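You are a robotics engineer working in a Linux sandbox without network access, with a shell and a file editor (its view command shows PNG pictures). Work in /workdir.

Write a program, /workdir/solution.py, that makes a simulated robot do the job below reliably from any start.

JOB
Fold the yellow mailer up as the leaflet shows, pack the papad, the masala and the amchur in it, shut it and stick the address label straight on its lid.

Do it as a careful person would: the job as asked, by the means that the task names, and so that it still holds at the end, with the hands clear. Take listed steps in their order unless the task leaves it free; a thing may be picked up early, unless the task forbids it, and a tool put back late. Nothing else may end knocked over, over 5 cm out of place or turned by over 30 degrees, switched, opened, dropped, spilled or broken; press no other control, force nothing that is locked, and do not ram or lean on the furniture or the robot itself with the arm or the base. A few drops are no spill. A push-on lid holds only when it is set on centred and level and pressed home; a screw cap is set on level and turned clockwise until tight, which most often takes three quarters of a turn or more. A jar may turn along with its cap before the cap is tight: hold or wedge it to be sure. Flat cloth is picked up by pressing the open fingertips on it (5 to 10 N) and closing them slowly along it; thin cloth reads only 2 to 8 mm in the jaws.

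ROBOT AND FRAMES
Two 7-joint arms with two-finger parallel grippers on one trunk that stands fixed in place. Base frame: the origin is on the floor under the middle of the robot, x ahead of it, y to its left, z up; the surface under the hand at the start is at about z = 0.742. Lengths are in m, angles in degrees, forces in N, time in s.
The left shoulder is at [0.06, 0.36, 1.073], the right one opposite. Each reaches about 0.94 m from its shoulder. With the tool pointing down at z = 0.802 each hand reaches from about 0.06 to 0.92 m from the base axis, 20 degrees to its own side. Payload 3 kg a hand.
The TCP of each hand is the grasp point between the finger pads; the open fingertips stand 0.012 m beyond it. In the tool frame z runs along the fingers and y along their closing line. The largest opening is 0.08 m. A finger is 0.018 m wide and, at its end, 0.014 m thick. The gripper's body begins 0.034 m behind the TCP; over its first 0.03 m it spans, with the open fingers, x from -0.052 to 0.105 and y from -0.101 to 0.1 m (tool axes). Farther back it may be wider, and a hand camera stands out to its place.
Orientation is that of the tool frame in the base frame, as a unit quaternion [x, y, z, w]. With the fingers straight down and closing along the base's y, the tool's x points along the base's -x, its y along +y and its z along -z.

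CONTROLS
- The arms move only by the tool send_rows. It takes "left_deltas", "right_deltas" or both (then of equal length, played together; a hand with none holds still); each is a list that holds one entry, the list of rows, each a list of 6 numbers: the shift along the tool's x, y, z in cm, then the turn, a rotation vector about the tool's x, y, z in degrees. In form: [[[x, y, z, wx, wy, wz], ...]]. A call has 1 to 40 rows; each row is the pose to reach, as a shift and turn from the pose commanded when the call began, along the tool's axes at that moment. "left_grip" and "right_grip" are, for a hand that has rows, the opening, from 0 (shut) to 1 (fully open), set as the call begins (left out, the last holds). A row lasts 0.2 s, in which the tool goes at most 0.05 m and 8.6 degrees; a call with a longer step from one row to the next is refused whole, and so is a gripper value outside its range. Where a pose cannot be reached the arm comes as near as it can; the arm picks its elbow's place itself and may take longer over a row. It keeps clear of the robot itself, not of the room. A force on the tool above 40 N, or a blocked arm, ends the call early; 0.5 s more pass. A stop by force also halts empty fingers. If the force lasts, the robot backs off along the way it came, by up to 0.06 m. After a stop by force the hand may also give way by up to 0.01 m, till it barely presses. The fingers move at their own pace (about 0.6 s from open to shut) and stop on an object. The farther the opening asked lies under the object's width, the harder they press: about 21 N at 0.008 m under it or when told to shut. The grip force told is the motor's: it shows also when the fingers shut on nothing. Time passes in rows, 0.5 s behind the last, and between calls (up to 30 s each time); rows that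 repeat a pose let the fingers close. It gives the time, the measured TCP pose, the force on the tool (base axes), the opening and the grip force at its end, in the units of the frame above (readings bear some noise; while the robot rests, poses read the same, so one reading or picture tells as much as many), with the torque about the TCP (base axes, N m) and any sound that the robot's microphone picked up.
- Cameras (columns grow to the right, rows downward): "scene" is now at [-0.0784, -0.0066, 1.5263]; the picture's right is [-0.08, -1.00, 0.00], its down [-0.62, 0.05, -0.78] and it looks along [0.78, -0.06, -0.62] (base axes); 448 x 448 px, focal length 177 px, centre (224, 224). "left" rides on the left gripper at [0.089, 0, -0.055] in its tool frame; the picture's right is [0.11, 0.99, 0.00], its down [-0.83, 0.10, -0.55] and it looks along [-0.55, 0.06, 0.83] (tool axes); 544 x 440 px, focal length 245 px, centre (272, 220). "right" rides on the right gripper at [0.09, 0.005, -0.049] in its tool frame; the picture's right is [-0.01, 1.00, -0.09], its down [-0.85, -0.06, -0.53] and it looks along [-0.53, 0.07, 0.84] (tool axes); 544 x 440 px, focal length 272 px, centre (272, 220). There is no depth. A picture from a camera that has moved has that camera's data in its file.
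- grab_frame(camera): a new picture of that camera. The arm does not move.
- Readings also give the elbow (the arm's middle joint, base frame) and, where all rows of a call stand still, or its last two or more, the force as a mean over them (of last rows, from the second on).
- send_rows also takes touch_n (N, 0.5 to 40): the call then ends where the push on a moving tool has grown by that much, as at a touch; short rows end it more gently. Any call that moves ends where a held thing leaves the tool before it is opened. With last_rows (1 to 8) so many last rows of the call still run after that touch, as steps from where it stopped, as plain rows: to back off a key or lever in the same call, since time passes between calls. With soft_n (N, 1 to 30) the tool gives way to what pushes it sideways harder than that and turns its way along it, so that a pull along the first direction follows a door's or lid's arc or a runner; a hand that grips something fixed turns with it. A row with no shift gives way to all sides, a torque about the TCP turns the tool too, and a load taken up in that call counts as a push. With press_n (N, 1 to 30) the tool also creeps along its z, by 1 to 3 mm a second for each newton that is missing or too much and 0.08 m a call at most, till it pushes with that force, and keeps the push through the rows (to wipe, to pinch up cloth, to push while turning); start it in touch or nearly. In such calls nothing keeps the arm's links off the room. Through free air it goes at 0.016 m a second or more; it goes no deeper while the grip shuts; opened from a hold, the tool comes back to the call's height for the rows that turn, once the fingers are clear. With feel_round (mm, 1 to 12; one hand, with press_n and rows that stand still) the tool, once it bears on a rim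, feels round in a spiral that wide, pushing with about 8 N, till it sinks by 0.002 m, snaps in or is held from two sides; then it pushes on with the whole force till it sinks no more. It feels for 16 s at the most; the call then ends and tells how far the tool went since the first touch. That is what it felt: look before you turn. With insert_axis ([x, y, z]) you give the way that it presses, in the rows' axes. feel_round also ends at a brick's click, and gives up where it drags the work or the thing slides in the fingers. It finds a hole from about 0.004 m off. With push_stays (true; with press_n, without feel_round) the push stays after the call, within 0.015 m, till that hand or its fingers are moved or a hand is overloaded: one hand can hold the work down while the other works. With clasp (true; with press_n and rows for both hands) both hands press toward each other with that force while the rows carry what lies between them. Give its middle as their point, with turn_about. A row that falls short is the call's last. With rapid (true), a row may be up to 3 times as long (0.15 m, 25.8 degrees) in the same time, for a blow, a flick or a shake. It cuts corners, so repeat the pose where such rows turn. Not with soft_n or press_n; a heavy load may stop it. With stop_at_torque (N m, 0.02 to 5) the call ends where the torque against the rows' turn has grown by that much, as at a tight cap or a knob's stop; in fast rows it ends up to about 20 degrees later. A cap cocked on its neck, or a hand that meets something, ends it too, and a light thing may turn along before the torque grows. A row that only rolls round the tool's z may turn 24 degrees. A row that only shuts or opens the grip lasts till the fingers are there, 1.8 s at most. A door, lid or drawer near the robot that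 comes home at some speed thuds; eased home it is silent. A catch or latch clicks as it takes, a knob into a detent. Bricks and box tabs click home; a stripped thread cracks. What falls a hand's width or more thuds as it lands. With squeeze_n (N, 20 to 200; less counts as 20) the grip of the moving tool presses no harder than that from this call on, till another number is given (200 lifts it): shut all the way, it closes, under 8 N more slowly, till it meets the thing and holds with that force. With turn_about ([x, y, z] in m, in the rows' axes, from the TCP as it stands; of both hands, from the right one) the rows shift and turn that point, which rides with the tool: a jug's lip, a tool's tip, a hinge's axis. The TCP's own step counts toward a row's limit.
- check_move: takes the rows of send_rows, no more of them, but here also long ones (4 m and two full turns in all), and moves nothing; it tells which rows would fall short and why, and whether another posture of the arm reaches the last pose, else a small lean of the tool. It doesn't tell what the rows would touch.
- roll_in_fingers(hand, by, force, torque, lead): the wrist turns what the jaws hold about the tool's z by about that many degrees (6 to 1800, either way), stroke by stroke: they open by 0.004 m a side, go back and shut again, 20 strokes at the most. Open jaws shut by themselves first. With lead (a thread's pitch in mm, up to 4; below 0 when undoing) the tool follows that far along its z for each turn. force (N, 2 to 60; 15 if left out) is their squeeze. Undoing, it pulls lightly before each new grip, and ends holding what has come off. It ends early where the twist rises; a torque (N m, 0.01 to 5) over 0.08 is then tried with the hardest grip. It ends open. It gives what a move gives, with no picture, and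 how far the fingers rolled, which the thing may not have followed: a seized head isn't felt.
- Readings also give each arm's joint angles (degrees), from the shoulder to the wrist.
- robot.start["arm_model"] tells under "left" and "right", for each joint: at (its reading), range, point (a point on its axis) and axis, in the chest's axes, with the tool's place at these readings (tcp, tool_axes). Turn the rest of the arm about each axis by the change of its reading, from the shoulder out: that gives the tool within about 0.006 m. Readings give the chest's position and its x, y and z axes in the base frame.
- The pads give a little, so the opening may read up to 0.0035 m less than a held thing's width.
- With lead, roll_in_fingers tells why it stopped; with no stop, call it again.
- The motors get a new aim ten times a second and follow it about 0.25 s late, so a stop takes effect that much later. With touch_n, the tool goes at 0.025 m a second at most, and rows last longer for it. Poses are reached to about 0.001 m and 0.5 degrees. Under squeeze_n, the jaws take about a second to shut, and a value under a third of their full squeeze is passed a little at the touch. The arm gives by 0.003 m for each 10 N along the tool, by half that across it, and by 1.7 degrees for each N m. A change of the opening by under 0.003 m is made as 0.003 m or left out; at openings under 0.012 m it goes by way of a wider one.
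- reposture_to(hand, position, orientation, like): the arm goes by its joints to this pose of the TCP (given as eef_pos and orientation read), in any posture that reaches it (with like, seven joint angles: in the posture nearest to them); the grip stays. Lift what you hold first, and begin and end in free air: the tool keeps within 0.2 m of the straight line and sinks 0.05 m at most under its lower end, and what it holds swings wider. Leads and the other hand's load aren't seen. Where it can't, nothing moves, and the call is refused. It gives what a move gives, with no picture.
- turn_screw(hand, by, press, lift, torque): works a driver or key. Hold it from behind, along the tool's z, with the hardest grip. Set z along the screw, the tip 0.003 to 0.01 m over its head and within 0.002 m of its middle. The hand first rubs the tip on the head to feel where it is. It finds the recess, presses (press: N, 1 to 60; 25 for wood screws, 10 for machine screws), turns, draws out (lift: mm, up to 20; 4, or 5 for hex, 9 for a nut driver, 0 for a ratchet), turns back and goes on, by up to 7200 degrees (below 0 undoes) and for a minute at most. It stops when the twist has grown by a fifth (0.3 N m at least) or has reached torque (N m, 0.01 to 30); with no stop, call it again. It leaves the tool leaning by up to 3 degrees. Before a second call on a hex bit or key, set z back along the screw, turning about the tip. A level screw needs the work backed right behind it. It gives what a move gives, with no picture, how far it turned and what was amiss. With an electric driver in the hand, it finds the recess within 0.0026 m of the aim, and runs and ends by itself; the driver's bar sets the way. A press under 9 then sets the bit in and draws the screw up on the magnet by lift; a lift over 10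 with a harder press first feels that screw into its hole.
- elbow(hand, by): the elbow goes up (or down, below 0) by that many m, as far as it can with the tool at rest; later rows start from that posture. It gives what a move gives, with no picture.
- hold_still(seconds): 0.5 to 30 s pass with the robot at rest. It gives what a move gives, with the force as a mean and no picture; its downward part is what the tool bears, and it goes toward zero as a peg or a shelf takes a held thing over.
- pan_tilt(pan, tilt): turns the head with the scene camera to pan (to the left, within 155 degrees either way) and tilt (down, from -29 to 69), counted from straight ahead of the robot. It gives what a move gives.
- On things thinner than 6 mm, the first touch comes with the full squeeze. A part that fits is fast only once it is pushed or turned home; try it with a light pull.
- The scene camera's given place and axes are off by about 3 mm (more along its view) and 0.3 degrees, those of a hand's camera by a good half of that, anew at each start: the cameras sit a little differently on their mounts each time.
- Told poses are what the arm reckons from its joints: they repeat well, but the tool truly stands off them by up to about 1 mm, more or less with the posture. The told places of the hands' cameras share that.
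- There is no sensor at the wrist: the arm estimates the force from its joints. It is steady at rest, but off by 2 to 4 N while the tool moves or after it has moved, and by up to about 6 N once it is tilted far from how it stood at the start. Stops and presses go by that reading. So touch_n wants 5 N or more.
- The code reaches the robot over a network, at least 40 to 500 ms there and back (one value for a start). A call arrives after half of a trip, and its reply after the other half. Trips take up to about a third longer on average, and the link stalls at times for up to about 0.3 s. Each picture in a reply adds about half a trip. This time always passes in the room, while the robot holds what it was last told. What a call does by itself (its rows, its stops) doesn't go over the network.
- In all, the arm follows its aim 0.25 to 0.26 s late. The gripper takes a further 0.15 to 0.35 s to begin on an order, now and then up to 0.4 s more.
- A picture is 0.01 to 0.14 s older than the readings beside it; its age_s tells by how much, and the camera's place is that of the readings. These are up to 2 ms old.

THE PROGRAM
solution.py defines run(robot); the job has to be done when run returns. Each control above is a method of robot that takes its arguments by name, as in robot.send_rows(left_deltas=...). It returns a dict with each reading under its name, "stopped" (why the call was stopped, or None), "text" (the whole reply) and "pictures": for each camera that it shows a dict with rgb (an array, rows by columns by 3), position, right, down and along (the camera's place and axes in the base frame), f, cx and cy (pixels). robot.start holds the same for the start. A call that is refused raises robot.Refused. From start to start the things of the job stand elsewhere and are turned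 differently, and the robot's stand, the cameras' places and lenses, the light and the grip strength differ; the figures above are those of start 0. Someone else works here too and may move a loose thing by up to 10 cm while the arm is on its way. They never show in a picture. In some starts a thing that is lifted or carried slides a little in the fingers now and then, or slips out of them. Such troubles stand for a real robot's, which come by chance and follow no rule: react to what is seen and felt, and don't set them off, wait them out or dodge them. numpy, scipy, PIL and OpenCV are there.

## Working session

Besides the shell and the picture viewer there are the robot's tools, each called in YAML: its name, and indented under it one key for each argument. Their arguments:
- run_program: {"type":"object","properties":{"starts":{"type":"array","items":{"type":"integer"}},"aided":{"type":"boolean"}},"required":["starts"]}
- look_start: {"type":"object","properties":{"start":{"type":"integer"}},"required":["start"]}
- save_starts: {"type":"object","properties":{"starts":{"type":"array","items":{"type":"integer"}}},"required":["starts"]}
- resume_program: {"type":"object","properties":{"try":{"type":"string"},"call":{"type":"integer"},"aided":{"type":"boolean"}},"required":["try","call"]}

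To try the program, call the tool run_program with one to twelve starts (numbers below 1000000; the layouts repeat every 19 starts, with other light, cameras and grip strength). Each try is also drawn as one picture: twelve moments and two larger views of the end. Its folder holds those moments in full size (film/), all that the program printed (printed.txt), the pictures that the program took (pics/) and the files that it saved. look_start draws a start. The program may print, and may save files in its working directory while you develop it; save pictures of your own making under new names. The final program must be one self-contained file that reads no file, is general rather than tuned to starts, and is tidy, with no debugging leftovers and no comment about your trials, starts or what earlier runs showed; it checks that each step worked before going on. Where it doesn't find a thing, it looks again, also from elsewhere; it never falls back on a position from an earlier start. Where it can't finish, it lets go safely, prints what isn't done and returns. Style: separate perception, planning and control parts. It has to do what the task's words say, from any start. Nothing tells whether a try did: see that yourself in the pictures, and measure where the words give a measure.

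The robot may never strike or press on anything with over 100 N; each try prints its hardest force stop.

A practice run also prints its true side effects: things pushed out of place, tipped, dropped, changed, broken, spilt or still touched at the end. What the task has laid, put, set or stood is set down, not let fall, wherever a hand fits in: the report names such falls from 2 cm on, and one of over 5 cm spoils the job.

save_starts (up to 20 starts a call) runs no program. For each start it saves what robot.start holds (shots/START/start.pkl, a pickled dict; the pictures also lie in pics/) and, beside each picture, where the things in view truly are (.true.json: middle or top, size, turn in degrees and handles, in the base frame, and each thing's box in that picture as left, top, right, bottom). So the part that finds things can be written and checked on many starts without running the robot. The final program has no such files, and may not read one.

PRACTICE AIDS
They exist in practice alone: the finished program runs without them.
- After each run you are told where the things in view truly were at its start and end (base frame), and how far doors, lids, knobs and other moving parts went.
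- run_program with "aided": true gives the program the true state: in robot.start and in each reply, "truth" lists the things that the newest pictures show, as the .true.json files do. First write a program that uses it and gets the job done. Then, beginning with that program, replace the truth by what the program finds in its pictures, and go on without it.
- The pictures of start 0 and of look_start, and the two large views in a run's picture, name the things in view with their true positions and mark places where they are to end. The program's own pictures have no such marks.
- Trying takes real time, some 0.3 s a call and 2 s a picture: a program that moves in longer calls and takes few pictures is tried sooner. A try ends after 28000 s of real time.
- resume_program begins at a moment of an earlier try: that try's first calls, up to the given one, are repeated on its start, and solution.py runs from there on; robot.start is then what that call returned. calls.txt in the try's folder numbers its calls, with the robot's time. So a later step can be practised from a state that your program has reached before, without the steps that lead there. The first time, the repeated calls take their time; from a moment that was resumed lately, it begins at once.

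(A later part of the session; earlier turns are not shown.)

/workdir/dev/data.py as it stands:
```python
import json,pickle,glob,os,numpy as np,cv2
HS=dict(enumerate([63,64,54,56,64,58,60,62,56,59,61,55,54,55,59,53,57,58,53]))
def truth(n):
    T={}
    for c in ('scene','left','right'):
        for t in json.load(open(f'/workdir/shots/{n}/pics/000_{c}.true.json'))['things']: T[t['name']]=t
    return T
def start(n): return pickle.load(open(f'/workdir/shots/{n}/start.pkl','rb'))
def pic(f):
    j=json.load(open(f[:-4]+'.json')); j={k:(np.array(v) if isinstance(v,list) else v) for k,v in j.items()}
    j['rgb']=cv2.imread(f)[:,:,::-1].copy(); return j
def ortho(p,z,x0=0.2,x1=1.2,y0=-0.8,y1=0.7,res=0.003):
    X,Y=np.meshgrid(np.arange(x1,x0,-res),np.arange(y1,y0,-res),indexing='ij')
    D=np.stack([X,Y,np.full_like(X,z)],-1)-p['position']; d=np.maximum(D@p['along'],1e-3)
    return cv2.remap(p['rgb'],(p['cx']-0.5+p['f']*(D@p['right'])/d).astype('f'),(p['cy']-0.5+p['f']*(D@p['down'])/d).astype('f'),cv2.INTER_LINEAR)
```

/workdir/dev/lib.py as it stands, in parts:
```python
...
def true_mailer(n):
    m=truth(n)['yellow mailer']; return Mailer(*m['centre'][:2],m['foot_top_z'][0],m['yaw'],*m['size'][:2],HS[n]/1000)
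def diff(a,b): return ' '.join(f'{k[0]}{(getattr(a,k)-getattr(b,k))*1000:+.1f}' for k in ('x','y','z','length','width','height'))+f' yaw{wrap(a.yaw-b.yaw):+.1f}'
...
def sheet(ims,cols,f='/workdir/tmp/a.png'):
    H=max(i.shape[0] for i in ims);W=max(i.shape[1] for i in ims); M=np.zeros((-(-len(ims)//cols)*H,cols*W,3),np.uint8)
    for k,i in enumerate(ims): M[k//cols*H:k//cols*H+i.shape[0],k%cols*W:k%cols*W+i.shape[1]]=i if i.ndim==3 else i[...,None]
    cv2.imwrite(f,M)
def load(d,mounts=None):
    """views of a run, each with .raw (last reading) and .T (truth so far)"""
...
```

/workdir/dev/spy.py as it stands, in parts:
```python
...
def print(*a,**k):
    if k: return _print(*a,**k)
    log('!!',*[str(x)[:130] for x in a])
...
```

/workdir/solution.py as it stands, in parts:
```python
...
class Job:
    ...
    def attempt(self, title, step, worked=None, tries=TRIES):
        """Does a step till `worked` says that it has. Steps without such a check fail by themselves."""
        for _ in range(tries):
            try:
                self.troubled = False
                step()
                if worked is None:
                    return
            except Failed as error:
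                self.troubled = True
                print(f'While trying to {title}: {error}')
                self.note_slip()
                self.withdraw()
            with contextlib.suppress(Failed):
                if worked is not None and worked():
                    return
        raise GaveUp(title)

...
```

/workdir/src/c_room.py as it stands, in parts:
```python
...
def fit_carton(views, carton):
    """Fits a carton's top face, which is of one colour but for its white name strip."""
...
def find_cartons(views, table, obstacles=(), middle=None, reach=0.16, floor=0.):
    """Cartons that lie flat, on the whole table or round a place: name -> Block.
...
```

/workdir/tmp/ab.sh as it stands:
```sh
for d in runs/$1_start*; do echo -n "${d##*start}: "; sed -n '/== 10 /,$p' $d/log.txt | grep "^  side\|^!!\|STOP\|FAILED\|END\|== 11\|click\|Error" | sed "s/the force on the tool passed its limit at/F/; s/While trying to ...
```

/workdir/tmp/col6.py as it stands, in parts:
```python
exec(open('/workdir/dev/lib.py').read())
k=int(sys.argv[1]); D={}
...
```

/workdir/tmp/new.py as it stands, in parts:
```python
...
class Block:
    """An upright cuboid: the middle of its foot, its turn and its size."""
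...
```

run_program:
  starts: [153,155,156,160,162,149]
  aided: true

```text
start 153: the program ran to its end; ended at 365 s after 223 calls; force stops 4, the hardest at 72 N; side effects: none; picture: runs/106_start153/film.png
truly, at the start (base frame, m): yellow mailer middle [0.55, -0.05, 0.743], turned -104.0 degrees; papad middle [0.538, 0.202, 0.75], turned 65.0 degrees; yellow mailer inside top [0.555, -0.051, 0.744], turned -104.0 degrees; masala middle [0.59, 0.313, 0.751], turned -50.0 degrees; amchur middle [0.7, 0.273, 0.751], turned 118.0 degrees; address label middle [0.724, -0.361, 0.817], turned -104.0 degrees; yellow mailer right back ear middle [0.606, -0.176, 0.743], turned to 0.0 degrees (shut 90.0, open 0.0); yellow mailer right lid wing middle [0.692, -0.189, 0.743], turned to 0.0 degrees (shut 90.0, open 0.0); yellow mailer right inner wall middle [0.504, -0.233, 0.743], turned to -0.0 degrees (shut 90.0, open 0.0); yellow mailer right wall top middle [0.512, -0.2, 0.743], turned to -0.0 degrees (shut 90.0, open 0.0); label feeder middle [0.768, -0.372, 0.779], turned -104.0 degrees; yellow mailer right outer wall middle [0.521, -0.166, 0.743], turned to -0.0 degrees (shut 90.0, open 0.0); yellow mailer back wall middle [0.634, -0.071, 0.743], turned to -0.0 degrees (shut 90.0, open 0.0); yellow mailer lid middle [0.716, -0.092, 0.743], turned to -0.0 degrees (shut 90.0, open 0.0); yellow mailer tuck flap middle [0.794, -0.112, 0.743], turned to -0.0 degrees (shut 90.0, open 0.0); yellow mailer right front ear middle [0.442, -0.135, 0.743], turned to -0.0 degrees (shut 90.0, open 0.0)
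truly, at the end (base frame, m): yellow mailer middle [0.555, -0.056, 0.743], turned -107.0 degrees; papad middle [0.553, 0.268, 0.75], turned 142.0 degrees; yellow mailer inside top [0.56, -0.057, 0.744], turned -107.0 degrees; masala middle [0.569, 0.293, 0.761], turned 141.0 degrees; amchur middle [0.7, 0.274, 0.751], turned -61.0 degrees; address label middle [0.724, -0.361, 0.817], turned -104.0 degrees; yellow mailer right wall top middle [0.51, -0.204, 0.743], turned to 0.0 degrees (shut 90.0, open 0.0); yellow mailer left front ear middle [0.507, 0.073, 0.743], turned to 0.0 degrees (shut 90.0, open 0.0); yellow mailer right inner wall middle [0.5, -0.236, 0.743], turned to 0.0 degrees (shut 90.0, open 0.0); yellow mailer right outer wall middle [0.52, -0.17, 0.743], turned to 0.0 degrees (shut 90.0, open 0.0); yellow mailer right back ear middle [0.604, -0.185, 0.743], turned to 0.0 degrees (shut 90.0, open 0.0); yellow mailer left wall top middle [0.601, 0.092, 0.743], turned to -0.1 degrees (shut 90.0, open 0.0); yellow mailer left outer wall middle [0.591, 0.059, 0.743], turned to 0.0 degrees (shut 90.0, open 0.0); yellow mailer left inner wall middle [0.611, 0.125, 0.743], turned to 0.0 degrees (shut 90.0, open 0.0); yellow mailer right lid wing middle [0.69, -0.202, 0.743], turned to 0.0 degrees (shut 90.0, open 0.0); yellow mailer right front ear middle [0.443, -0.134, 0.743], turned to 0.0 degrees (shut 90.0, open 0.0)
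truly, parts that move: yellow mailer right back ear turns from 90 (shut) to 0 (open) degrees: 0 at the start, 0 to 0 on the way, 0 at the end; yellow mailer right lid wing turns from 90 (shut) to 0 (open) degrees: 0 at the start, 0 to 0 on the way, 0 at the end; yellow mailer right inner wall turns from 90 (shut) to 0 (open) degrees: -0 at the start, -0 to -0 on the way, 0 at the end; yellow mailer right wall top turns from 90 (shut) to 0 (open) degrees: -0 at the start, -0 to -0 on the way, 0 at the end; yellow mailer right outer wall turns from 90 (shut) to 0 (open) degrees: -0 at the start, -0 to -0 on the way, 0 at the end; yellow mailer back wall turns from 90 (shut) to 0 (open) degrees: -0 at the start, -0.1 to -0 on the way, -0.1 at the end; yellow mailer lid turns from 90 (shut) to 0 (open) degrees: -0 at the start, -0 to -0 on the way, 0 at the end; yellow mailer tuck flap turns from 90 (shut) to 0 (open) degrees: -0 at the start, -0 to -0 on the way, -0 at the end

start 155: the program ran to its end; ended at 341 s after 170 calls; force stops 4, the hardest at 137 N; side effects: none; picture: runs/106_start155/film.png
truly, at the start (base frame, m): yellow mailer middle [0.543, 0.049, 0.739], turned -89.0 degrees; papad middle [0.458, 0.416, 0.747], turned 4.0 degrees; yellow mailer inside top [0.547, 0.049, 0.74], turned -89.0 degrees; masala middle [0.639, 0.458, 0.747], turned 0.0 degrees; amchur middle [0.612, 0.359, 0.747], turned 178.0 degrees; address label middle [0.703, -0.347, 0.813], turned -51.0 degrees; yellow mailer right back ear middle [0.624, -0.058, 0.739], turned to 0.0 degrees (shut 90.0, open 0.0); yellow mailer right inner wall middle [0.546, -0.129, 0.739], turned to -0.0 degrees (shut 90.0, open 0.0); yellow mailer right lid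 wing middle [0.705, -0.046, 0.739], turned to 0.0 degrees (shut 90.0, open 0.0); yellow mailer right wall top middle [0.546, -0.098, 0.739], turned to -0.0 degrees (shut 90.0, open 0.0); yellow mailer right outer wall middle [0.545, -0.067, 0.739], turned to -0.0 degrees (shut 90.0, open 0.0); label feeder middle [0.738, -0.319, 0.775], turned -51.0 degrees; yellow mailer back wall middle [0.624, 0.05, 0.739], turned to -0.0 degrees (shut 90.0, open 0.0); yellow mailer lid middle [0.703, 0.052, 0.739], turned to -0.0 degrees (shut 90.0, open 0.0); yellow mailer right front ear middle [0.466, -0.06, 0.739], turned to -0.0 degrees (shut 90.0, open 0.0); yellow mailer left inner wall middle [0.54, 0.227, 0.739], turned to -0.0 degrees (shut 90.0, open 0.0)
truly, at the end (base frame, m): yellow mailer middle [0.543, 0.049, 0.739], turned -89.0 degrees; papad middle [0.46, 0.425, 0.747], turned 6.0 degrees; yellow mailer inside top [0.547, 0.049, 0.74], turned -89.0 degrees; masala middle [0.463, 0.477, 0.757], turned 57.0 degrees; amchur middle [0.612, 0.358, 0.747], turned 178.0 degrees; address label middle [0.703, -0.347, 0.813], turned -51.0 degrees; yellow mailer right inner wall middle [0.546, -0.129, 0.739], turned to -0.0 degrees (shut 90.0, open 0.0); yellow mailer right wall top middle [0.546, -0.099, 0.739], turned to -0.0 degrees (shut 90.0, open 0.0); yellow mailer left inner wall middle [0.54, 0.227, 0.739], turned to -0.0 degrees (shut 90.0, open 0.0); yellow mailer left wall top middle [0.541, 0.197, 0.739], turned to -0.0 degrees (shut 90.0, open 0.0); yellow mailer left front ear middle [0.462, 0.156, 0.739], turned to 0.0 degrees (shut 90.0, open 0.0); yellow mailer right outer wall middle [0.545, -0.067, 0.739], turned to 0.0 degrees (shut 90.0, open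 0.0); yellow mailer left outer wall middle [0.541, 0.166, 0.739], turned to 0.0 degrees (shut 90.0, open 0.0); yellow mailer right front ear middle [0.466, -0.06, 0.739], turned to 0.0 degrees (shut 90.0, open 0.0); yellow mailer right back ear middle [0.624, -0.058, 0.739], turned to 0.0 degrees (shut 90.0, open 0.0); yellow mailer left back ear middle [0.621, 0.158, 0.739], turned to 0.0 degrees (shut 90.0, open 0.0)
truly, parts that move: yellow mailer right back ear turns from 90 (shut) to 0 (open) degrees: 0 at the start, 0 to 0 on the way, 0 at the end; yellow mailer right inner wall turns from 90 (shut) to 0 (open) degrees: -0 at the start, -0 to -0 on the way, -0 at the end; yellow mailer right lid wing turns from 90 (shut) to 0 (open) degrees: 0 at the start, 0 to 0 on the way, 0 at the end; yellow mailer right wall top turns from 90 (shut) to 0 (open) degrees: -0 at the start, -0 to -0 on the way, -0 at the end; yellow mailer right outer wall turns from 90 (shut) to 0 (open) degrees: -0 at the start, -0 to -0 on the way, 0 at the end; yellow mailer back wall turns from 90 (shut) to 0 (open) degrees: -0 at the start, -0 to -0 on the way, -0 at the end; yellow mailer lid turns from 90 (shut) to 0 (open) degrees: -0 at the start, -0 to -0 on the way, 0 at the end; yellow mailer right front ear turns from 90 (shut) to 0 (open) degrees: -0 at the start, -0 to -0 on the way, 0 at the end

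start 156: the program ran to its end; ended at 325 s after 185 calls; force stops 1, the hardest at 74 N; side effects: none; picture: runs/106_start156/film.png
truly, at the start (base frame, m): yellow mailer middle [0.449, -0.037, 0.738], turned -79.0 degrees; papad middle [0.577, 0.329, 0.745], turned -80.0 degrees; yellow mailer inside top [0.454, -0.036, 0.739], turned -79.0 degrees; masala middle [0.659, 0.22, 0.747], turned -43.0 degrees; amchur middle [0.477, 0.308, 0.747], turned 34.0 degrees; address label middle [0.526, -0.348, 0.812], turned -70.0 degrees; yellow mailer right lid wing middle [0.639, -0.111, 0.738], turned to 0.0 degrees (shut 90.0, open 0.0); yellow mailer right back ear middle [0.555, -0.135, 0.738], turned to 0.0 degrees (shut 90.0, open 0.0); label feeder middle [0.569, -0.333, 0.774], turned -70.0 degrees; yellow mailer left inner wall middle [0.412, 0.158, 0.738], turned to -0.0 degrees (shut 90.0, open 0.0); yellow mailer left back ear middle [0.51, 0.094, 0.738], turned to 0.0 degrees (shut 90.0, open 0.0); yellow mailer right wall top middle [0.481, -0.198, 0.738], turned to -0.0 degrees (shut 90.0, open 0.0); yellow mailer left lid wing middle [0.597, 0.103, 0.738], turned to 0.0 degrees (shut 90.0, open 0.0); yellow mailer left wall top middle [0.418, 0.124, 0.738], turned to -0.0 degrees (shut 90.0, open 0.0); yellow mailer right outer wall middle [0.474, -0.163, 0.738], turned to -0.0 degrees (shut 90.0, open 0.0); yellow mailer right inner wall middle [0.487, -0.232, 0.738], turned to -0.0 degrees (shut 90.0, open 0.0)
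truly, at the end (base frame, m): yellow mailer middle [0.449, -0.037, 0.738], turned -79.0 degrees; papad middle [0.576, 0.327, 0.745], turned -80.0 degrees; yellow mailer inside top [0.454, -0.036, 0.739], turned -79.0 degrees; masala middle [0.627, 0.34, 0.757], turned -84.0 degrees; amchur middle [0.474, 0.306, 0.747], turned 34.0 degrees; address label middle [0.526, -0.348, 0.812], turned -70.0 degrees; yellow mailer right inner wall middle [0.487, -0.232, 0.738], turned to -0.0 degrees (shut 90.0, open 0.0); yellow mailer right wall top middle [0.481, -0.198, 0.738], turned to -0.0 degrees (shut 90.0, open 0.0); label feeder middle [0.569, -0.333, 0.774], turned -70.0 degrees; yellow mailer right outer wall middle [0.474, -0.163, 0.738], turned to 0.0 degrees (shut 90.0, open 0.0); yellow mailer left wall top middle [0.418, 0.124, 0.738], turned to -0.0 degrees (shut 90.0, open 0.0); yellow mailer left front ear middle [0.344, 0.062, 0.738], turned to 0.0 degrees (shut 90.0, open 0.0); yellow mailer left inner wall middle [0.412, 0.158, 0.738], turned to -0.0 degrees (shut 90.0, open 0.0); yellow mailer left outer wall middle [0.425, 0.09, 0.738], turned to 0.0 degrees (shut 90.0, open 0.0); yellow mailer right front ear middle [0.389, -0.168, 0.738], turned to 0.0 degrees (shut 90.0, open 0.0); yellow mailer right back ear middle [0.555, -0.135, 0.738], turned to 0.0 degrees (shut 90.0, open 0.0)
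truly, parts that move: yellow mailer right lid wing turns from 90 (shut) to 0 (open) degrees: 0 at the start, 0 to 0 on the way, 0 at the end; yellow mailer right back ear turns from 90 (shut) to 0 (open) degrees: 0 at the start, 0 to 0 on the way, 0 at the end; yellow mailer left inner wall turns from 90 (shut) to 0 (open) degrees: -0 at the start, -0 to -0 on the way, -0 at the end; yellow mailer left back ear turns from 90 (shut) to 0 (open) degrees: 0 at the start, 0 to 0 on the way, 0 at the end; yellow mailer right wall top turns from 90 (shut) to 0 (open) degrees: -0 at the start, -0 to -0 on the way, -0 at the end; yellow mailer left lid wing turns from 90 (shut) to 0 (open) degrees: 0 at the start, 0 to 0 on the way, 0 at the end; yellow mailer left wall top turns from 90 (shut) to 0 (open) degrees: -0 at the start, -0 to -0 on the way, -0 at the end; yellow mailer right outer wall turns from 90 (shut) to 0 (open) degrees: -0 at the start, -0 to -0 on the way, 0 at the end

start 160: the program ran to its end; ended at 179 s after 96 calls; force stops 0; side effects: none; picture: runs/106_start160/film.png
truly, at the start (base frame, m): yellow mailer middle [0.551, 0.026, 0.733], turned -74.0 degrees; papad middle [0.637, 0.236, 0.741], turned -68.0 degrees; yellow mailer inside top [0.555, 0.027, 0.735], turned -74.0 degrees; masala middle [0.648, 0.404, 0.742], turned 126.0 degrees; amchur middle [0.548, 0.358, 0.742], turned -1.0 degrees; address label middle [0.659, -0.322, 0.807], turned -44.0 degrees; label feeder middle [0.691, -0.289, 0.769], turned -44.0 degrees; yellow mailer right inner wall middle [0.599, -0.138, 0.733], turned to -0.0 degrees (shut 90.0, open 0.0); yellow mailer right wall top middle [0.591, -0.109, 0.733], turned to -0.0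 degrees (shut 90.0, open 0.0); yellow mailer right outer wall middle [0.582, -0.08, 0.733], turned to -0.0 degrees (shut 90.0, open 0.0); yellow mailer right back ear middle [0.657, -0.049, 0.733], turned to 0.0 degrees (shut 90.0, open 0.0); yellow mailer left inner wall middle [0.502, 0.19, 0.733], turned to -0.0 degrees (shut 90.0, open 0.0); yellow mailer left back ear middle [0.599, 0.146, 0.733], turned to 0.0 degrees (shut 90.0, open 0.0); yellow mailer right front ear middle [0.503, -0.095, 0.733], turned to -0.0 degrees (shut 90.0, open 0.0); yellow mailer left wall top middle [0.511, 0.161, 0.733], turned to -0.0 degrees (shut 90.0, open 0.0); yellow mailer left lid wing middle [0.68, 0.159, 0.733], turned to 0.0 degrees (shut 90.0, open 0.0)
truly, at the end (base frame, m): yellow mailer middle [0.551, 0.026, 0.733], turned -74.0 degrees; papad middle [0.556, 0.351, 0.761], turned 20.0 degrees; yellow mailer inside top [0.555, 0.027, 0.735], turned -74.0 degrees; masala middle [0.648, 0.404, 0.742], turned 126.0 degrees; amchur middle [0.548, 0.358, 0.742], turned -1.0 degrees; address label middle [0.659, -0.322, 0.807], turned -44.0 degrees; yellow mailer left inner wall middle [0.502, 0.19, 0.733], turned to -0.0 degrees (shut 90.0, open 0.0); yellow mailer left wall top middle [0.511, 0.161, 0.733], turned to -0.0 degrees (shut 90.0, open 0.0); yellow mailer right front ear middle [0.503, -0.095, 0.733], turned to 0.0 degrees (shut 90.0, open 0.0); yellow mailer left outer wall middle [0.52, 0.131, 0.733], turned to 0.0 degrees (shut 90.0, open 0.0); yellow mailer right inner wall middle [0.599, -0.138, 0.733], turned to -0.0 degrees (shut 90.0, open 0.0); yellow mailer right wall top middle [0.591, -0.11, 0.733], turned to -0.0 degrees (shut 90.0, open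 0.0); yellow mailer left back ear middle [0.599, 0.146, 0.733], turned to 0.0 degrees (shut 90.0, open 0.0); yellow mailer right outer wall middle [0.582, -0.08, 0.733], turned to 0.0 degrees (shut 90.0, open 0.0); yellow mailer left front ear middle [0.445, 0.101, 0.733], turned to 0.0 degrees (shut 90.0, open 0.0); yellow mailer front wall middle [0.473, 0.003, 0.733], turned to 0.0 degrees (shut 90.0, open 0.0)
truly, parts that move: yellow mailer right inner wall turns from 90 (shut) to 0 (open) degrees: -0 at the start, -0 to -0 on the way, -0 at the end; yellow mailer right wall top turns from 90 (shut) to 0 (open) degrees: -0 at the start, -0 to -0 on the way, -0 at the end; yellow mailer right outer wall turns from 90 (shut) to 0 (open) degrees: -0 at the start, -0 to -0 on the way, 0 at the end; yellow mailer right back ear turns from 90 (shut) to 0 (open) degrees: 0 at the start, 0 to 0 on the way, 0 at the end; yellow mailer left inner wall turns from 90 (shut) to 0 (open) degrees: -0 at the start, -0 to -0 on the way, -0 at the end; yellow mailer left back ear turns from 90 (shut) to 0 (open) degrees: 0 at the start, 0 to 0 on the way, 0 at the end; yellow mailer right front ear turns from 90 (shut) to 0 (open) degrees: -0 at the start, -0 to -0 on the way, 0 at the end; yellow mailer left wall top turns from 90 (shut) to 0 (open) degrees: -0 at the start, -0 to -0 on the way, -0 at the end

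start 162: the program ran to its end; ended at 293 s after 165 calls; force stops 1, the hardest at 40 N; side effects: none; picture: runs/106_start162/film.png
truly, at the start (base frame, m): yellow mailer middle [0.453, -0.186, 0.732], turned -55.0 degrees; papad middle [0.606, 0.092, 0.739], turned 74.0 degrees; yellow mailer inside top [0.457, -0.184, 0.734], turned -55.0 degrees; masala middle [0.515, 0.133, 0.741], turned -119.0 degrees; amchur middle [0.669, 0.17, 0.741], turned 61.0 degrees; address label middle [0.511, -0.513, 0.806], turned -91.0 degrees; yellow mailer left lid wing middle [0.536, -0.011, 0.732], turned to 0.0 degrees (shut 90.0, open 0.0); yellow mailer right outer wall middle [0.52, -0.281, 0.732], turned to -0.0 degrees (shut 90.0, open 0.0); yellow mailer right front ear middle [0.446, -0.32, 0.732], turned to -0.0 degrees (shut 90.0, open 0.0); yellow mailer right wall top middle [0.539, -0.308, 0.732], turned to -0.0 degrees (shut 90.0, open 0.0); yellow mailer tuck flap middle [0.656, -0.043, 0.732], turned to -0.0 degrees (shut 90.0, open 0.0); yellow mailer right inner wall middle [0.558, -0.335, 0.732], turned to -0.0 degrees (shut 90.0, open 0.0); yellow mailer front wall middle [0.384, -0.235, 0.732], turned to 0.0 degrees (shut 90.0, open 0.0); yellow mailer right back ear middle [0.582, -0.224, 0.732], turned to 0.0 degrees (shut 90.0, open 0.0); yellow mailer left back ear middle [0.461, -0.052, 0.732], turned to 0.0 degrees (shut 90.0, open 0.0); yellow mailer lid middle [0.591, -0.089, 0.732], turned to -0.0 degrees (shut 90.0, open 0.0)
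truly, at the end (base frame, m): yellow mailer middle [0.453, -0.186, 0.732], turned -55.0 degrees; papad middle [0.605, 0.091, 0.739], turned 74.0 degrees; yellow mailer inside top [0.457, -0.184, 0.734], turned -55.0 degrees; masala middle [0.514, 0.133, 0.741], turned -119.0 degrees; amchur middle [0.67, 0.169, 0.741], turned 61.0 degrees; address label middle [0.511, -0.513, 0.806], turned -91.0 degrees; yellow mailer left inner wall middle [0.349, -0.038, 0.732], turned to -0.0 degrees (shut 90.0, open 0.0); yellow mailer right front ear middle [0.446, -0.32, 0.732], turned to 0.0 degrees (shut 90.0, open 0.0); yellow mailer left wall top middle [0.368, -0.064, 0.732], turned to -0.0 degrees (shut 90.0, open 0.0); yellow mailer left back ear middle [0.461, -0.052, 0.732], turned to 0.0 degrees (shut 90.0, open 0.0); yellow mailer left outer wall middle [0.387, -0.092, 0.732], turned to 0.0 degrees (shut 90.0, open 0.0); yellow mailer right wall top middle [0.539, -0.308, 0.732], turned to -0.0 degrees (shut 90.0, open 0.0); yellow mailer right inner wall middle [0.558, -0.335, 0.732], turned to -0.0 degrees (shut 90.0, open 0.0); yellow mailer right outer wall middle [0.52, -0.28, 0.732], turned to 0.0 degrees (shut 90.0, open 0.0); label feeder middle [0.556, -0.514, 0.768], turned -91.0 degrees; yellow mailer left lid wing middle [0.536, -0.011, 0.732], turned to 0.0 degrees (shut 90.0, open 0.0)
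truly, parts that move: yellow mailer left lid wing turns from 90 (shut) to 0 (open) degrees: 0 at the start, 0 to 0 on the way, 0 at the end; yellow mailer right outer wall turns from 90 (shut) to 0 (open) degrees: -0 at the start, -0 to -0 on the way, 0 at the end; yellow mailer right front ear turns from 90 (shut) to 0 (open) degrees: -0 at the start, -0 to -0 on the way, 0 at the end; yellow mailer right wall top turns from 90 (shut) to 0 (open) degrees: -0 at the start, -0 to -0 on the way, -0 at the end; yellow mailer tuck flap turns from 90 (shut) to 0 (open) degrees: -0 at the start, -0 to -0 on the way, -0 at the end; yellow mailer right inner wall turns from 90 (shut) to 0 (open) degrees: -0 at the start, -0 to -0 on the way, -0 at the end; yellow mailer front wall turns from 90 (shut) to 0 (open) degrees: 0 at the start, 0 to 0 on the way, 0 at the end; yellow mailer right back ear turns from 90 (shut) to 0 (open) degrees: 0 at the start, 0 to 0 on the way, 0 at the end

start 149: the program ran to its end; ended at 263 s after 150 calls; force stops 1, the hardest at 40 N; side effects: parcel amchur is still touched; picture: runs/106_start149/film.png
truly, at the start (base frame, m): yellow mailer middle [0.62, 0.015, 0.743], turned -120.0 degrees; papad middle [0.605, 0.407, 0.75], turned 152.0 degrees; yellow mailer inside top [0.624, 0.012, 0.745], turned -120.0 degrees; masala middle [0.72, 0.282, 0.751], turned 67.0 degrees; amchur middle [0.557, 0.223, 0.752], turned 109.0 degrees; address label middle [0.732, -0.323, 0.817], turned -100.0 degrees; yellow mailer right back ear middle [0.641, -0.116, 0.743], turned to 0.0 degrees (shut 90.0, open 0.0); yellow mailer right wall top middle [0.548, -0.109, 0.743], turned to -0.0 degrees (shut 90.0,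 open 0.0); yellow mailer right outer wall middle [0.564, -0.081, 0.743], turned to -0.0 degrees (shut 90.0, open 0.0); yellow mailer right inner wall middle [0.532, -0.136, 0.743], turned to -0.0 degrees (shut 90.0, open 0.0); yellow mailer right lid wing middle [0.72, -0.15, 0.743], turned to 0.0 degrees (shut 90.0, open 0.0); yellow mailer back wall middle [0.694, -0.028, 0.743], turned to -0.0 degrees (shut 90.0, open 0.0); yellow mailer right front ear middle [0.496, -0.032, 0.743], turned to -0.0 degrees (shut 90.0, open 0.0); yellow mailer lid middle [0.766, -0.07, 0.743], turned to -0.0 degrees (shut 90.0, open 0.0); yellow mailer front wall middle [0.547, 0.057, 0.743], turned to 0.0 degrees (shut 90.0, open 0.0); label feeder middle [0.777, -0.33, 0.779], turned -100.0 degrees
truly, at the end (base frame, m): yellow mailer middle [0.621, 0.015, 0.743], turned -120.0 degrees; papad middle [0.562, 0.256, 0.75], turned 115.0 degrees; yellow mailer inside top [0.624, 0.012, 0.745], turned -120.0 degrees; masala middle [0.72, 0.282, 0.751], turned 67.0 degrees; amchur middle [0.565, 0.181, 1.02], turned 134.0 degrees; address label middle [0.732, -0.323, 0.817], turned -100.0 degrees; yellow mailer right back ear middle [0.641, -0.116, 0.743], turned to 0.0 degrees (shut 90.0, open 0.0); yellow mailer left front ear middle [0.6, 0.145, 0.743], turned to 0.0 degrees (shut 90.0, open 0.0); yellow mailer right wall top middle [0.548, -0.109, 0.743], turned to -0.0 degrees (shut 90.0, open 0.0); yellow mailer right inner wall middle [0.532, -0.136, 0.743], turned to -0.0 degrees (shut 90.0, open 0.0); yellow mailer right lid wing middle [0.72, -0.15, 0.743], turned to 0.0 degrees (shut 90.0, open 0.0); yellow mailer right outer wall middle [0.564, -0.081, 0.743], turned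 to 0.0 degrees (shut 90.0, open 0.0); yellow mailer front wall middle [0.547, 0.057, 0.743], turned to 0.0 degrees (shut 90.0, open 0.0); yellow mailer left outer wall middle [0.677, 0.11, 0.743], turned to 0.0 degrees (shut 90.0, open 0.0); yellow mailer left wall top middle [0.693, 0.138, 0.743], turned to -0.0 degrees (shut 90.0, open 0.0); yellow mailer left inner wall middle [0.709, 0.166, 0.743], turned to -0.0 degrees (shut 90.0, open 0.0)
truly, parts that move: yellow mailer right back ear turns from 90 (shut) to 0 (open) degrees: 0 at the start, 0 to 0 on the way, 0 at the end; yellow mailer right wall top turns from 90 (shut) to 0 (open) degrees: -0 at the start, -0 to -0 on the way, -0 at the end; yellow mailer right outer wall turns from 90 (shut) to 0 (open) degrees: -0 at the start, -0 to -0 on the way, 0 at the end; yellow mailer right inner wall turns from 90 (shut) to 0 (open) degrees: -0 at the start, -0 to -0 on the way, -0 at the end; yellow mailer right lid wing turns from 90 (shut) to 0 (open) degrees: 0 at the start, 0 to 0 on the way, 0 at the end; yellow mailer back wall turns from 90 (shut) to 0 (open) degrees: -0 at the start, -0 to -0 on the way, -0 at the end; yellow mailer right front ear turns from 90 (shut) to 0 (open) degrees: -0 at the start, -0 to -0 on the way, 0 at the end; yellow mailer lid turns from 90 (shut) to 0 (open) degrees: -0 at the start, -0 to -0 on the way, 0 at the end
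```

```bash
cd /workdir && cp tmp/solution_105.py solution.py; for d in runs/106_start*; do echo "--- $d"; grep -v "^\[[0-9]*\] \(watch\|ready\)" $d/log.txt | sed 's/While trying to //; s/the force on the tool passed its limit at/F/' | grep -v "^!! [a-z]*: stopped" | cut -c1-190; done
```

```text
--- runs/106_start149
[16] STOP ['survey+23', 'custom+1'] in row 12 (left hand): the force on the tool changed by as much as 
== stack papad on amchur 0.008 @ 25
   papad [0.569 0.223 0.77 ] yaw-155.0 tilt0 | amchur [0.557 0.223 0.752] yaw109.0 tilt0
  OK @ 66 papad [0.606 0.406 0.75 ] yaw152.0 tilt0 home [0.604 0.406 0.741] 152 | amchur [0.557 0.223 0.752] yaw109.0 tilt0
== stack amchur on masala 0.013 @ 66
   amchur [0.703 0.274 0.771] yaw-120.0 tilt0 | masala [0.72  0.282 0.751] yaw67.0 tilt0
!! unstack: the amchur is no longer there
!! unstack: the amchur is no longer there
[124] STOP ['set_down+2', 'park+3'] in row 9 (left hand): the held thing left the tool; the commanded p
[144] STOP ['set_down+2', 'park+3'] in row 23 (left hand): F 40
FAILED unstack amchur [0.565 0.181 1.02 ] yaw134.0 tilt10 | masala [0.72  0.282 0.751] yaw67.0 tilt0
--- runs/106_start153
[24] STOP ['survey+23', 'custom+1'] in row 12 (right hand): the force on the tool changed by as much as
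== stack papad on amchur 0.008 @ 26
   papad [0.696 0.269 0.77 ] yaw172.0 tilt0 | amchur [0.7   0.273 0.751] yaw118.0 tilt0
  OK @ 67 papad [0.535 0.2   0.75 ] yaw65.0 tilt0 home [0.537 0.202 0.741] 65 | amchur [0.7   0.273 0.751] yaw118.0 tilt0
== stack amchur on masala 0.013 @ 67
   amchur [0.593 0.328 0.771] yaw66.0 tilt0 | masala [0.59  0.313 0.751] yaw-50.0 tilt0
  OK @ 106 amchur [0.7   0.274 0.751] yaw-61.0 tilt0 home [0.7   0.273 0.741] 118 | masala [0.59  0.313 0.751] yaw-50.0 tilt0
== stack masala on papad 0.026 @ 106
   masala [0.558 0.169 0.763] yaw53.0 tilt24 | papad [0.535 0.2   0.75 ] yaw65.0 tilt0
  OK @ 150 masala [0.587 0.316 0.751] yaw130.0 tilt0 home [0.59  0.313 0.741] 130 | papad [0.531 0.202 0.75 ] yaw64.0 tilt0
== stack papad on masala 0.034 @ 150
   papad [0.566 0.283 0.763] yaw152.0 tilt25 | masala [0.588 0.316 0.751] yaw131.0 tilt0
[187] STOP ['take+11', 'park+2'] in row 3 (left hand): F 41 
[197] STOP ['free_carton+7', 'take+3'] in row 8 (left hand): F 40 
[207] STOP ['free_carton+7', 'take+3'] in row 8 (left hand): F 40 
[217] STOP ['free_carton+7', 'take+3'] in row 8 (left hand): F 72 
FAILED unstack papad [0.553 0.268 0.75 ] yaw142.0 tilt0 | masala [0.569 0.293 0.761] yaw141.0 tilt90
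--- runs/106_start155
[16] STOP ['survey+23', 'custom+1'] in row 16 (left hand): the force on the tool changed by as much as 
== stack papad on amchur 0.008 @ 26
   papad [0.616 0.367 0.766] yaw28.0 tilt0 | amchur [0.612 0.359 0.747] yaw178.0 tilt0
  OK @ 67 papad [0.458 0.416 0.747] yaw4.0 tilt0 home [0.457 0.416 0.738] 4 | amchur [0.612 0.359 0.747] yaw178.0 tilt0
== stack amchur on masala 0.013 @ 67
   amchur [0.628 0.444 0.767] yaw-171.0 tilt0 | masala [0.639 0.458 0.747] yaw0.0 tilt0
  OK @ 106 amchur [0.612 0.358 0.747] yaw178.0 tilt0 home [0.612 0.358 0.738] -2 | masala [0.639 0.458 0.747] yaw0.0 tilt0
== stack masala on papad 0.026 @ 106
   masala [0.457 0.444 0.763] yaw54.0 tilt25 | papad [0.458 0.416 0.747] yaw4.0 tilt0
[134] STOP ['free_carton+7', 'take+3'] in row 8 (left hand): F 137
[144] STOP ['free_carton+7', 'take+3'] in row 9 (left hand): F 40 
[154] STOP ['free_carton+7', 'take+3'] in row 8 (left hand): F 40 
[164] STOP ['free_carton+7', 'take+3'] in row 9 (left hand): F 89 
FAILED unstack masala [0.463 0.477 0.757] yaw57.0 tilt16 | papad [0.46  0.425 0.747] yaw6.0 tilt0
--- runs/106_start156
[16] STOP ['survey+23', 'custom+1'] in row 16 (left hand): the force on the tool changed by as much as 
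== stack papad on amchur 0.008 @ 26
   papad [0.476 0.295 0.766] yaw-64.0 tilt0 | amchur [0.477 0.308 0.747] yaw34.0 tilt0
  OK @ 67 papad [0.576 0.327 0.745] yaw-80.0 tilt0 home [0.576 0.328 0.736] 100 | amchur [0.477 0.308 0.747] yaw34.0 tilt0
== stack amchur on masala 0.013 @ 67
   amchur [0.65  0.21  0.768] yaw-122.0 tilt0 | masala [0.659 0.22  0.747] yaw-43.0 tilt0
  OK @ 108 amchur [0.474 0.306 0.747] yaw34.0 tilt0 home [0.477 0.308 0.736] 34 | masala [0.658 0.22  0.747] yaw-43.0 tilt0
== stack masala on papad 0.026 @ 108
   masala [0.627 0.34  0.757] yaw-84.0 tilt90 | papad [0.576 0.327 0.745] yaw-80.0 tilt0
[138] STOP ['free_carton+7', 'take+3'] in row 13 (left hand): F 74
!! unstack: the masala is no longer there
!! unstack: the masala is not to be seen
!! unstack: the masala is not to be seen
FAILED unstack masala [0.627 0.34  0.757] yaw-84.0 tilt90 | papad [0.576 0.327 0.745] yaw-80.0 tilt0
--- runs/106_start160
[16] STOP ['survey+23', 'custom+1'] in row 11 (left hand): the force on the tool changed by as much as 
== stack papad on amchur 0.008 @ 26
   papad [0.556 0.351 0.761] yaw20.0 tilt0 | amchur [0.548 0.358 0.742] yaw-1.0 tilt0
!! unstack: the papad is no longer there
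!! unstack: the papad is no longer there
!! unstack: the papad is no longer there
!! unstack: the papad is no longer there
FAILED unstack papad [0.556 0.351 0.761] yaw20.0 tilt0 | amchur [0.548 0.358 0.742] yaw-1.0 tilt0
--- runs/106_start162
[24] STOP ['survey+23', 'custom+1'] in row 14 (right hand): the force on the tool changed by as much as
== stack papad on amchur 0.008 @ 26
   papad [0.662 0.168 0.76 ] yaw135.0 tilt0 | amchur [0.669 0.17  0.741] yaw61.0 tilt0
  OK @ 67 papad [0.605 0.091 0.739] yaw74.0 tilt0 home [0.605 0.092 0.731] 74 | amchur [0.669 0.169 0.741] yaw61.0 tilt0
== stack amchur on masala 0.013 @ 67
   amchur [0.534 0.141 0.761] yaw67.0 tilt0 | masala [0.515 0.133 0.741] yaw-119.0 tilt0
[95] STOP ['free_carton+7', 'take+3'] in row 9 (left hand): F 40 
!! unstack: the amchur is no longer there
  OK @ 127 amchur [0.67  0.169 0.741] yaw61.0 tilt0 home [0.669 0.169 0.731] 61 | masala [0.514 0.133 0.741] yaw-119.0 tilt0
== stack masala on papad 0.026 @ 127
!! stack: the masala is no longer there
!! stack: the masala is no longer there
!! stack: the masala is no longer there
FAILED stack masala [0.514 0.133 0.741] yaw-119.0 tilt0 | papad [0.605 0.091 0.739] yaw74.0 tilt0
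```

```bash
cd /workdir && cat > tmp/t2.py <<'EOF'
exec(open('/workdir/dev/lib.py').read())
ims=[]
for run,name,a,b in (('162','masala',127,146),('160','papad',50,62),('149','amchur',90,100),('155','masala',128,134),('156','masala',132,150),('153','papad',175,188)):
    V=[v for v in load(f'runs/106_start{run}') if a<v.n<=b and v.camera=='left']
    for v in V:
        t=v.T[name]; z=v.T['yellow mailer']['foot_top_z'][0]; p=np.array([*t['centre'][:2],z]); tb=Block(0.6,0.05,z,-90,1.4,0.9,0)
        o=f'{run} {v.n} {v.where[0]} {v.where[1]} true {t["centre"]}'
        for fl in (0,.0195):
            f=find_cartons([v],tb,(),p,0.16,fl)
            o+=f'\n    {fl}: '+' '.join(f'{k[0]} {(c.x-p[0])*1000:.0f},{(c.y-p[1])*1000:.0f} L{c.length*1000:.0f} W{c.width*1000:.0f} q{fit_carton([v],c)[1]:.2f};' for k,c in f.items())
        print(o)
    for v in (V[0],V[-1]):
        im=cv2.resize(v.rgb[...,::-1].clip(0,255).astype('u1'),(408,330)); cv2.putText(im,f'{run} {v.n}',(2,14),0,0.5,(0,255,0),1); ims.append(im)
sheet(ims,4)
EOF
python3 tmp/t2.py
```

```text
162 130 find_carton+7 custom+9 true [0.514, 0.133, 0.741]
    0: p 90,-42 L86 W41 q0.98; m -0,0 L74 W40 q0.86;
    0.0195: p 81,-40 L77 W36 q0.98; m 3,2 L75 W35 q0.66; a 140,25 L55 W35 q0.77;
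162 132 find_carton+7 custom+9 true [0.514, 0.133, 0.741]
    0: p 89,-42 L86 W41 q0.97; m 1,-0 L74 W40 q0.80;
    0.0195: p 72,-35 L77 W37 q0.97; m -8,2 L67 W36 q0.79; a 126,18 L67 W36 q0.53;
162 135 find_carton+7 free_carton+2 true [0.514, 0.133, 0.741]
    0: p 89,-42 L86 W41 q0.97; m 1,-0 L74 W40 q0.78;
    0.0195: p 72,-35 L77 W37 q0.97; m -8,2 L67 W36 q0.78; a 126,18 L66 W36 q0.47;
162 137 take+6 park+2 true [0.514, 0.133, 0.741]
    0: m 0,1 L72 W39 q0.83; p 91,-40 L85 W40 q0.75;
    0.0195: p 85,-21 L73 W35 q0.75; m 8,14 L62 W34 q0.83;
162 139 take+6 park+2 true [0.514, 0.133, 0.741]
    0: 
    0.0195: 
162 146 find_carton+7 free_carton+2 true [0.514, 0.133, 0.741]
    0: p 89,-42 L86 W42 q0.97; m 1,-0 L74 W40 q0.80;
    0.0195: p 72,-35 L77 W37 q0.97; m -8,2 L67 W36 q0.81; a 124,13 L60 W37 q0.41;Traceback (most recent call last):
  File "/workdir/tmp/t2.py", line 7, in <module>
    o=f'{run} {v.n} {v.where[0]} {v.where[1]} true {t["centre"]}'
                                  ~~~~~~~^^^
IndexError: list index out of range
```

View /workdir/tmp/a.png

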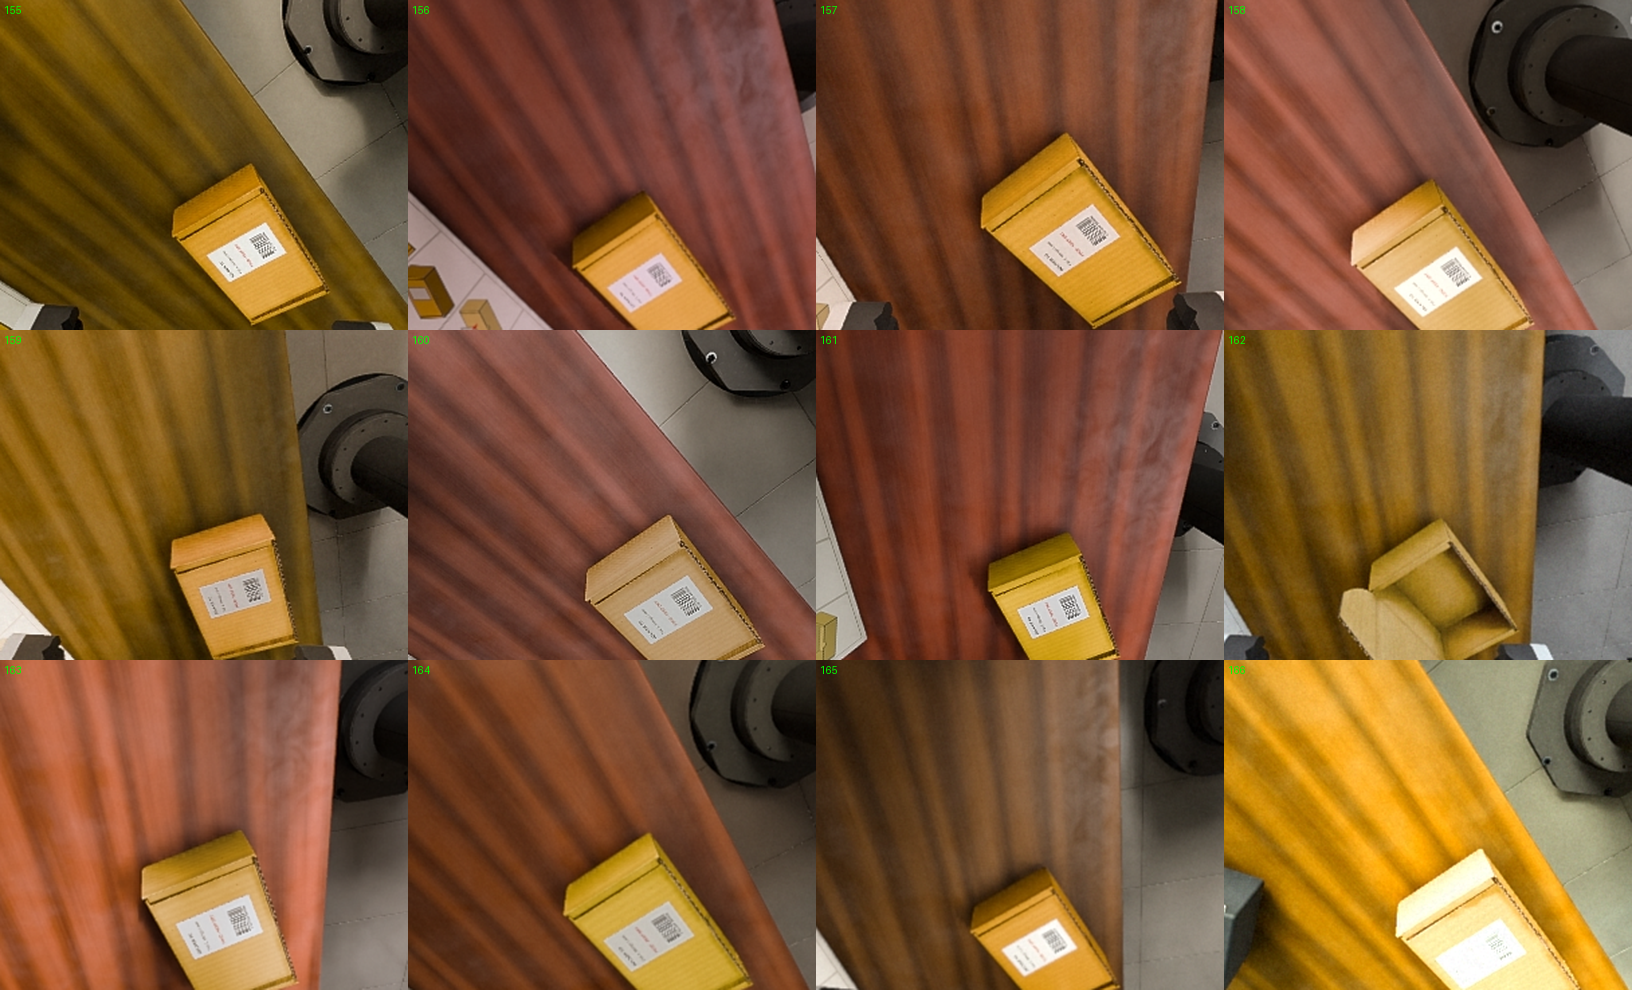

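```bash
cd /workdir && sed -i 's/{v.where\[0\]} {v.where\[1\]}/{v.where[0]}/; s/(.162.,.masala.,127,146)/("162","masala",136,140)/' tmp/t2.py && python3 tmp/t2.py
```

```text
162 137 take+6 true [0.514, 0.133, 0.741]
    0: m 0,1 L72 W39 q0.83; p 91,-40 L85 W40 q0.75;
    0.0195: p 85,-21 L73 W35 q0.75; m 8,14 L62 W34 q0.83;
162 139 take+6 true [0.514, 0.133, 0.741]
    0: 
    0.0195: 
160 52 custom+13 true [0.556, 0.351, 0.761]
    0: p 5,3 L91 W43 q0.93; m 94,53 L71 W37 q0.72;
    0.0195: p -0,-1 L87 W40 q0.94; m 83,45 L66 W36 q0.76;
160 55 find_carton+7 true [0.556, 0.351, 0.761]
    0: m 93,54 L70 W38 q0.87; p 9,1 L93 W44 q0.98;
    0.0195: p -0,1 L84 W39 q0.98; m 74,48 L63 W34 q0.87;
160 57 take+6 true [0.556, 0.351, 0.761]
    0: m 92,54 L70 W38 q0.70; p 14,6 L92 W46 q0.96;
    0.0195: p -5,-1 L91 W39 q0.91; m 70,35 L75 W33 q0.64;
160 59 take+6 true [0.556, 0.351, 0.761]
    0: m 92,54 L69 W39 q0.75; a 8,0 L62 W44 q0.59;
    0.0195: p -3,1 L81 W38 q0.89;
149 93 find_carton+7 true [0.703, 0.274, 0.771]
    0: p -94,128 L82 W38 q0.94; a 10,1 L68 W47 q0.80;
    0.0195: a 2,4 L54 W43 q0.66; p -84,109 L85 W34 q0.57;
149 95 take+6 true [0.703, 0.274, 0.771]
    0: p -99,131 L81 W38 q0.98; a 25,-17 L62 W45 q0.75;
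    0.0195: p -110,135 L74 W34 q0.98; a 0,3 L56 W42 q0.77;
149 97 take+6 true [0.703, 0.274, 0.771]
    0: p -102,133 L86 W38 q0.87; a 47,-49 L63 W40 q0.76;
    0.0195: a -2,1 L61 W42 q0.90; p -24,44 L84 W41 q0.42;
155 130 custom+13 true [0.457, 0.444, 0.763]
    0: 
    0.0195: p 122,-90 L98 W42 q0.52;
155 133 find_carton+7 true [0.457, 0.444, 0.763]
    0: m 5,2 L62 W42 q0.70;
    0.0195: m 0,9 L74 W38 q0.53;
156 135 find_carton+7 true [0.627, 0.34, 0.757]
    0: p -51,-12 L88 W43 q0.97; a -132,-22 L59 W40 q0.40;
    0.0195: p -57,-12 L82 W39 q0.97; a -133,-22 L59 W36 q0.37;
156 137 find_carton+7 true [0.627, 0.34, 0.757]
    0: p -51,-14 L92 W44 q0.96; m 4,2 L77 W38 q0.70;
    0.0195: p -54,-10 L86 W41 q0.96; m 0,5 L73 W41 q0.71; a -130,-19 L60 W39 q0.25;
156 147 find_carton+7 true [0.627, 0.34, 0.757]
    0: p -51,-14 L91 W43 q0.97;
    0.0195: p -54,-12 L82 W39 q0.97; m -3,1 L78 W38 q0.50;
156 149 take+6 true [0.627, 0.34, 0.757]
    0: p -52,-13 L91 W43 q0.94; a -134,-20 L72 W39 q0.58;
    0.0195: p -45,5 L78 W37 q0.95; a -135,-17 L51 W34 q0.87;
153 177 find_carton+7 true [0.566, 0.283, 0.763]
    0: p 4,-3 L87 W39 q0.71; m 23,33 L75 W39 q0.63; a 135,-9 L54 W38 q0.76;
    0.0195: p -5,-2 L77 W36 q0.72; m 12,30 L67 W36 q0.67; a 117,-14 L62 W36 q0.51;
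153 182 find_carton+7 true [0.556, 0.272, 0.75]
    0: p -1,-2 L77 W38 q0.98; a 145,3 L54 W38 q0.86;
    0.0195: a 121,-4 L59 W35 q0.82; p -13,-2 L69 W34 q0.98;
153 184 take+6 true [0.556, 0.272, 0.75]
    0: p -2,-0 L77 W37 q0.95;
    0.0195: p -9,6 L86 W39 q0.30;
153 186 take+6 true [0.556, 0.272, 0.75]
    0: p -3,0 L77 W36 q0.88;
    0.0195: 
```

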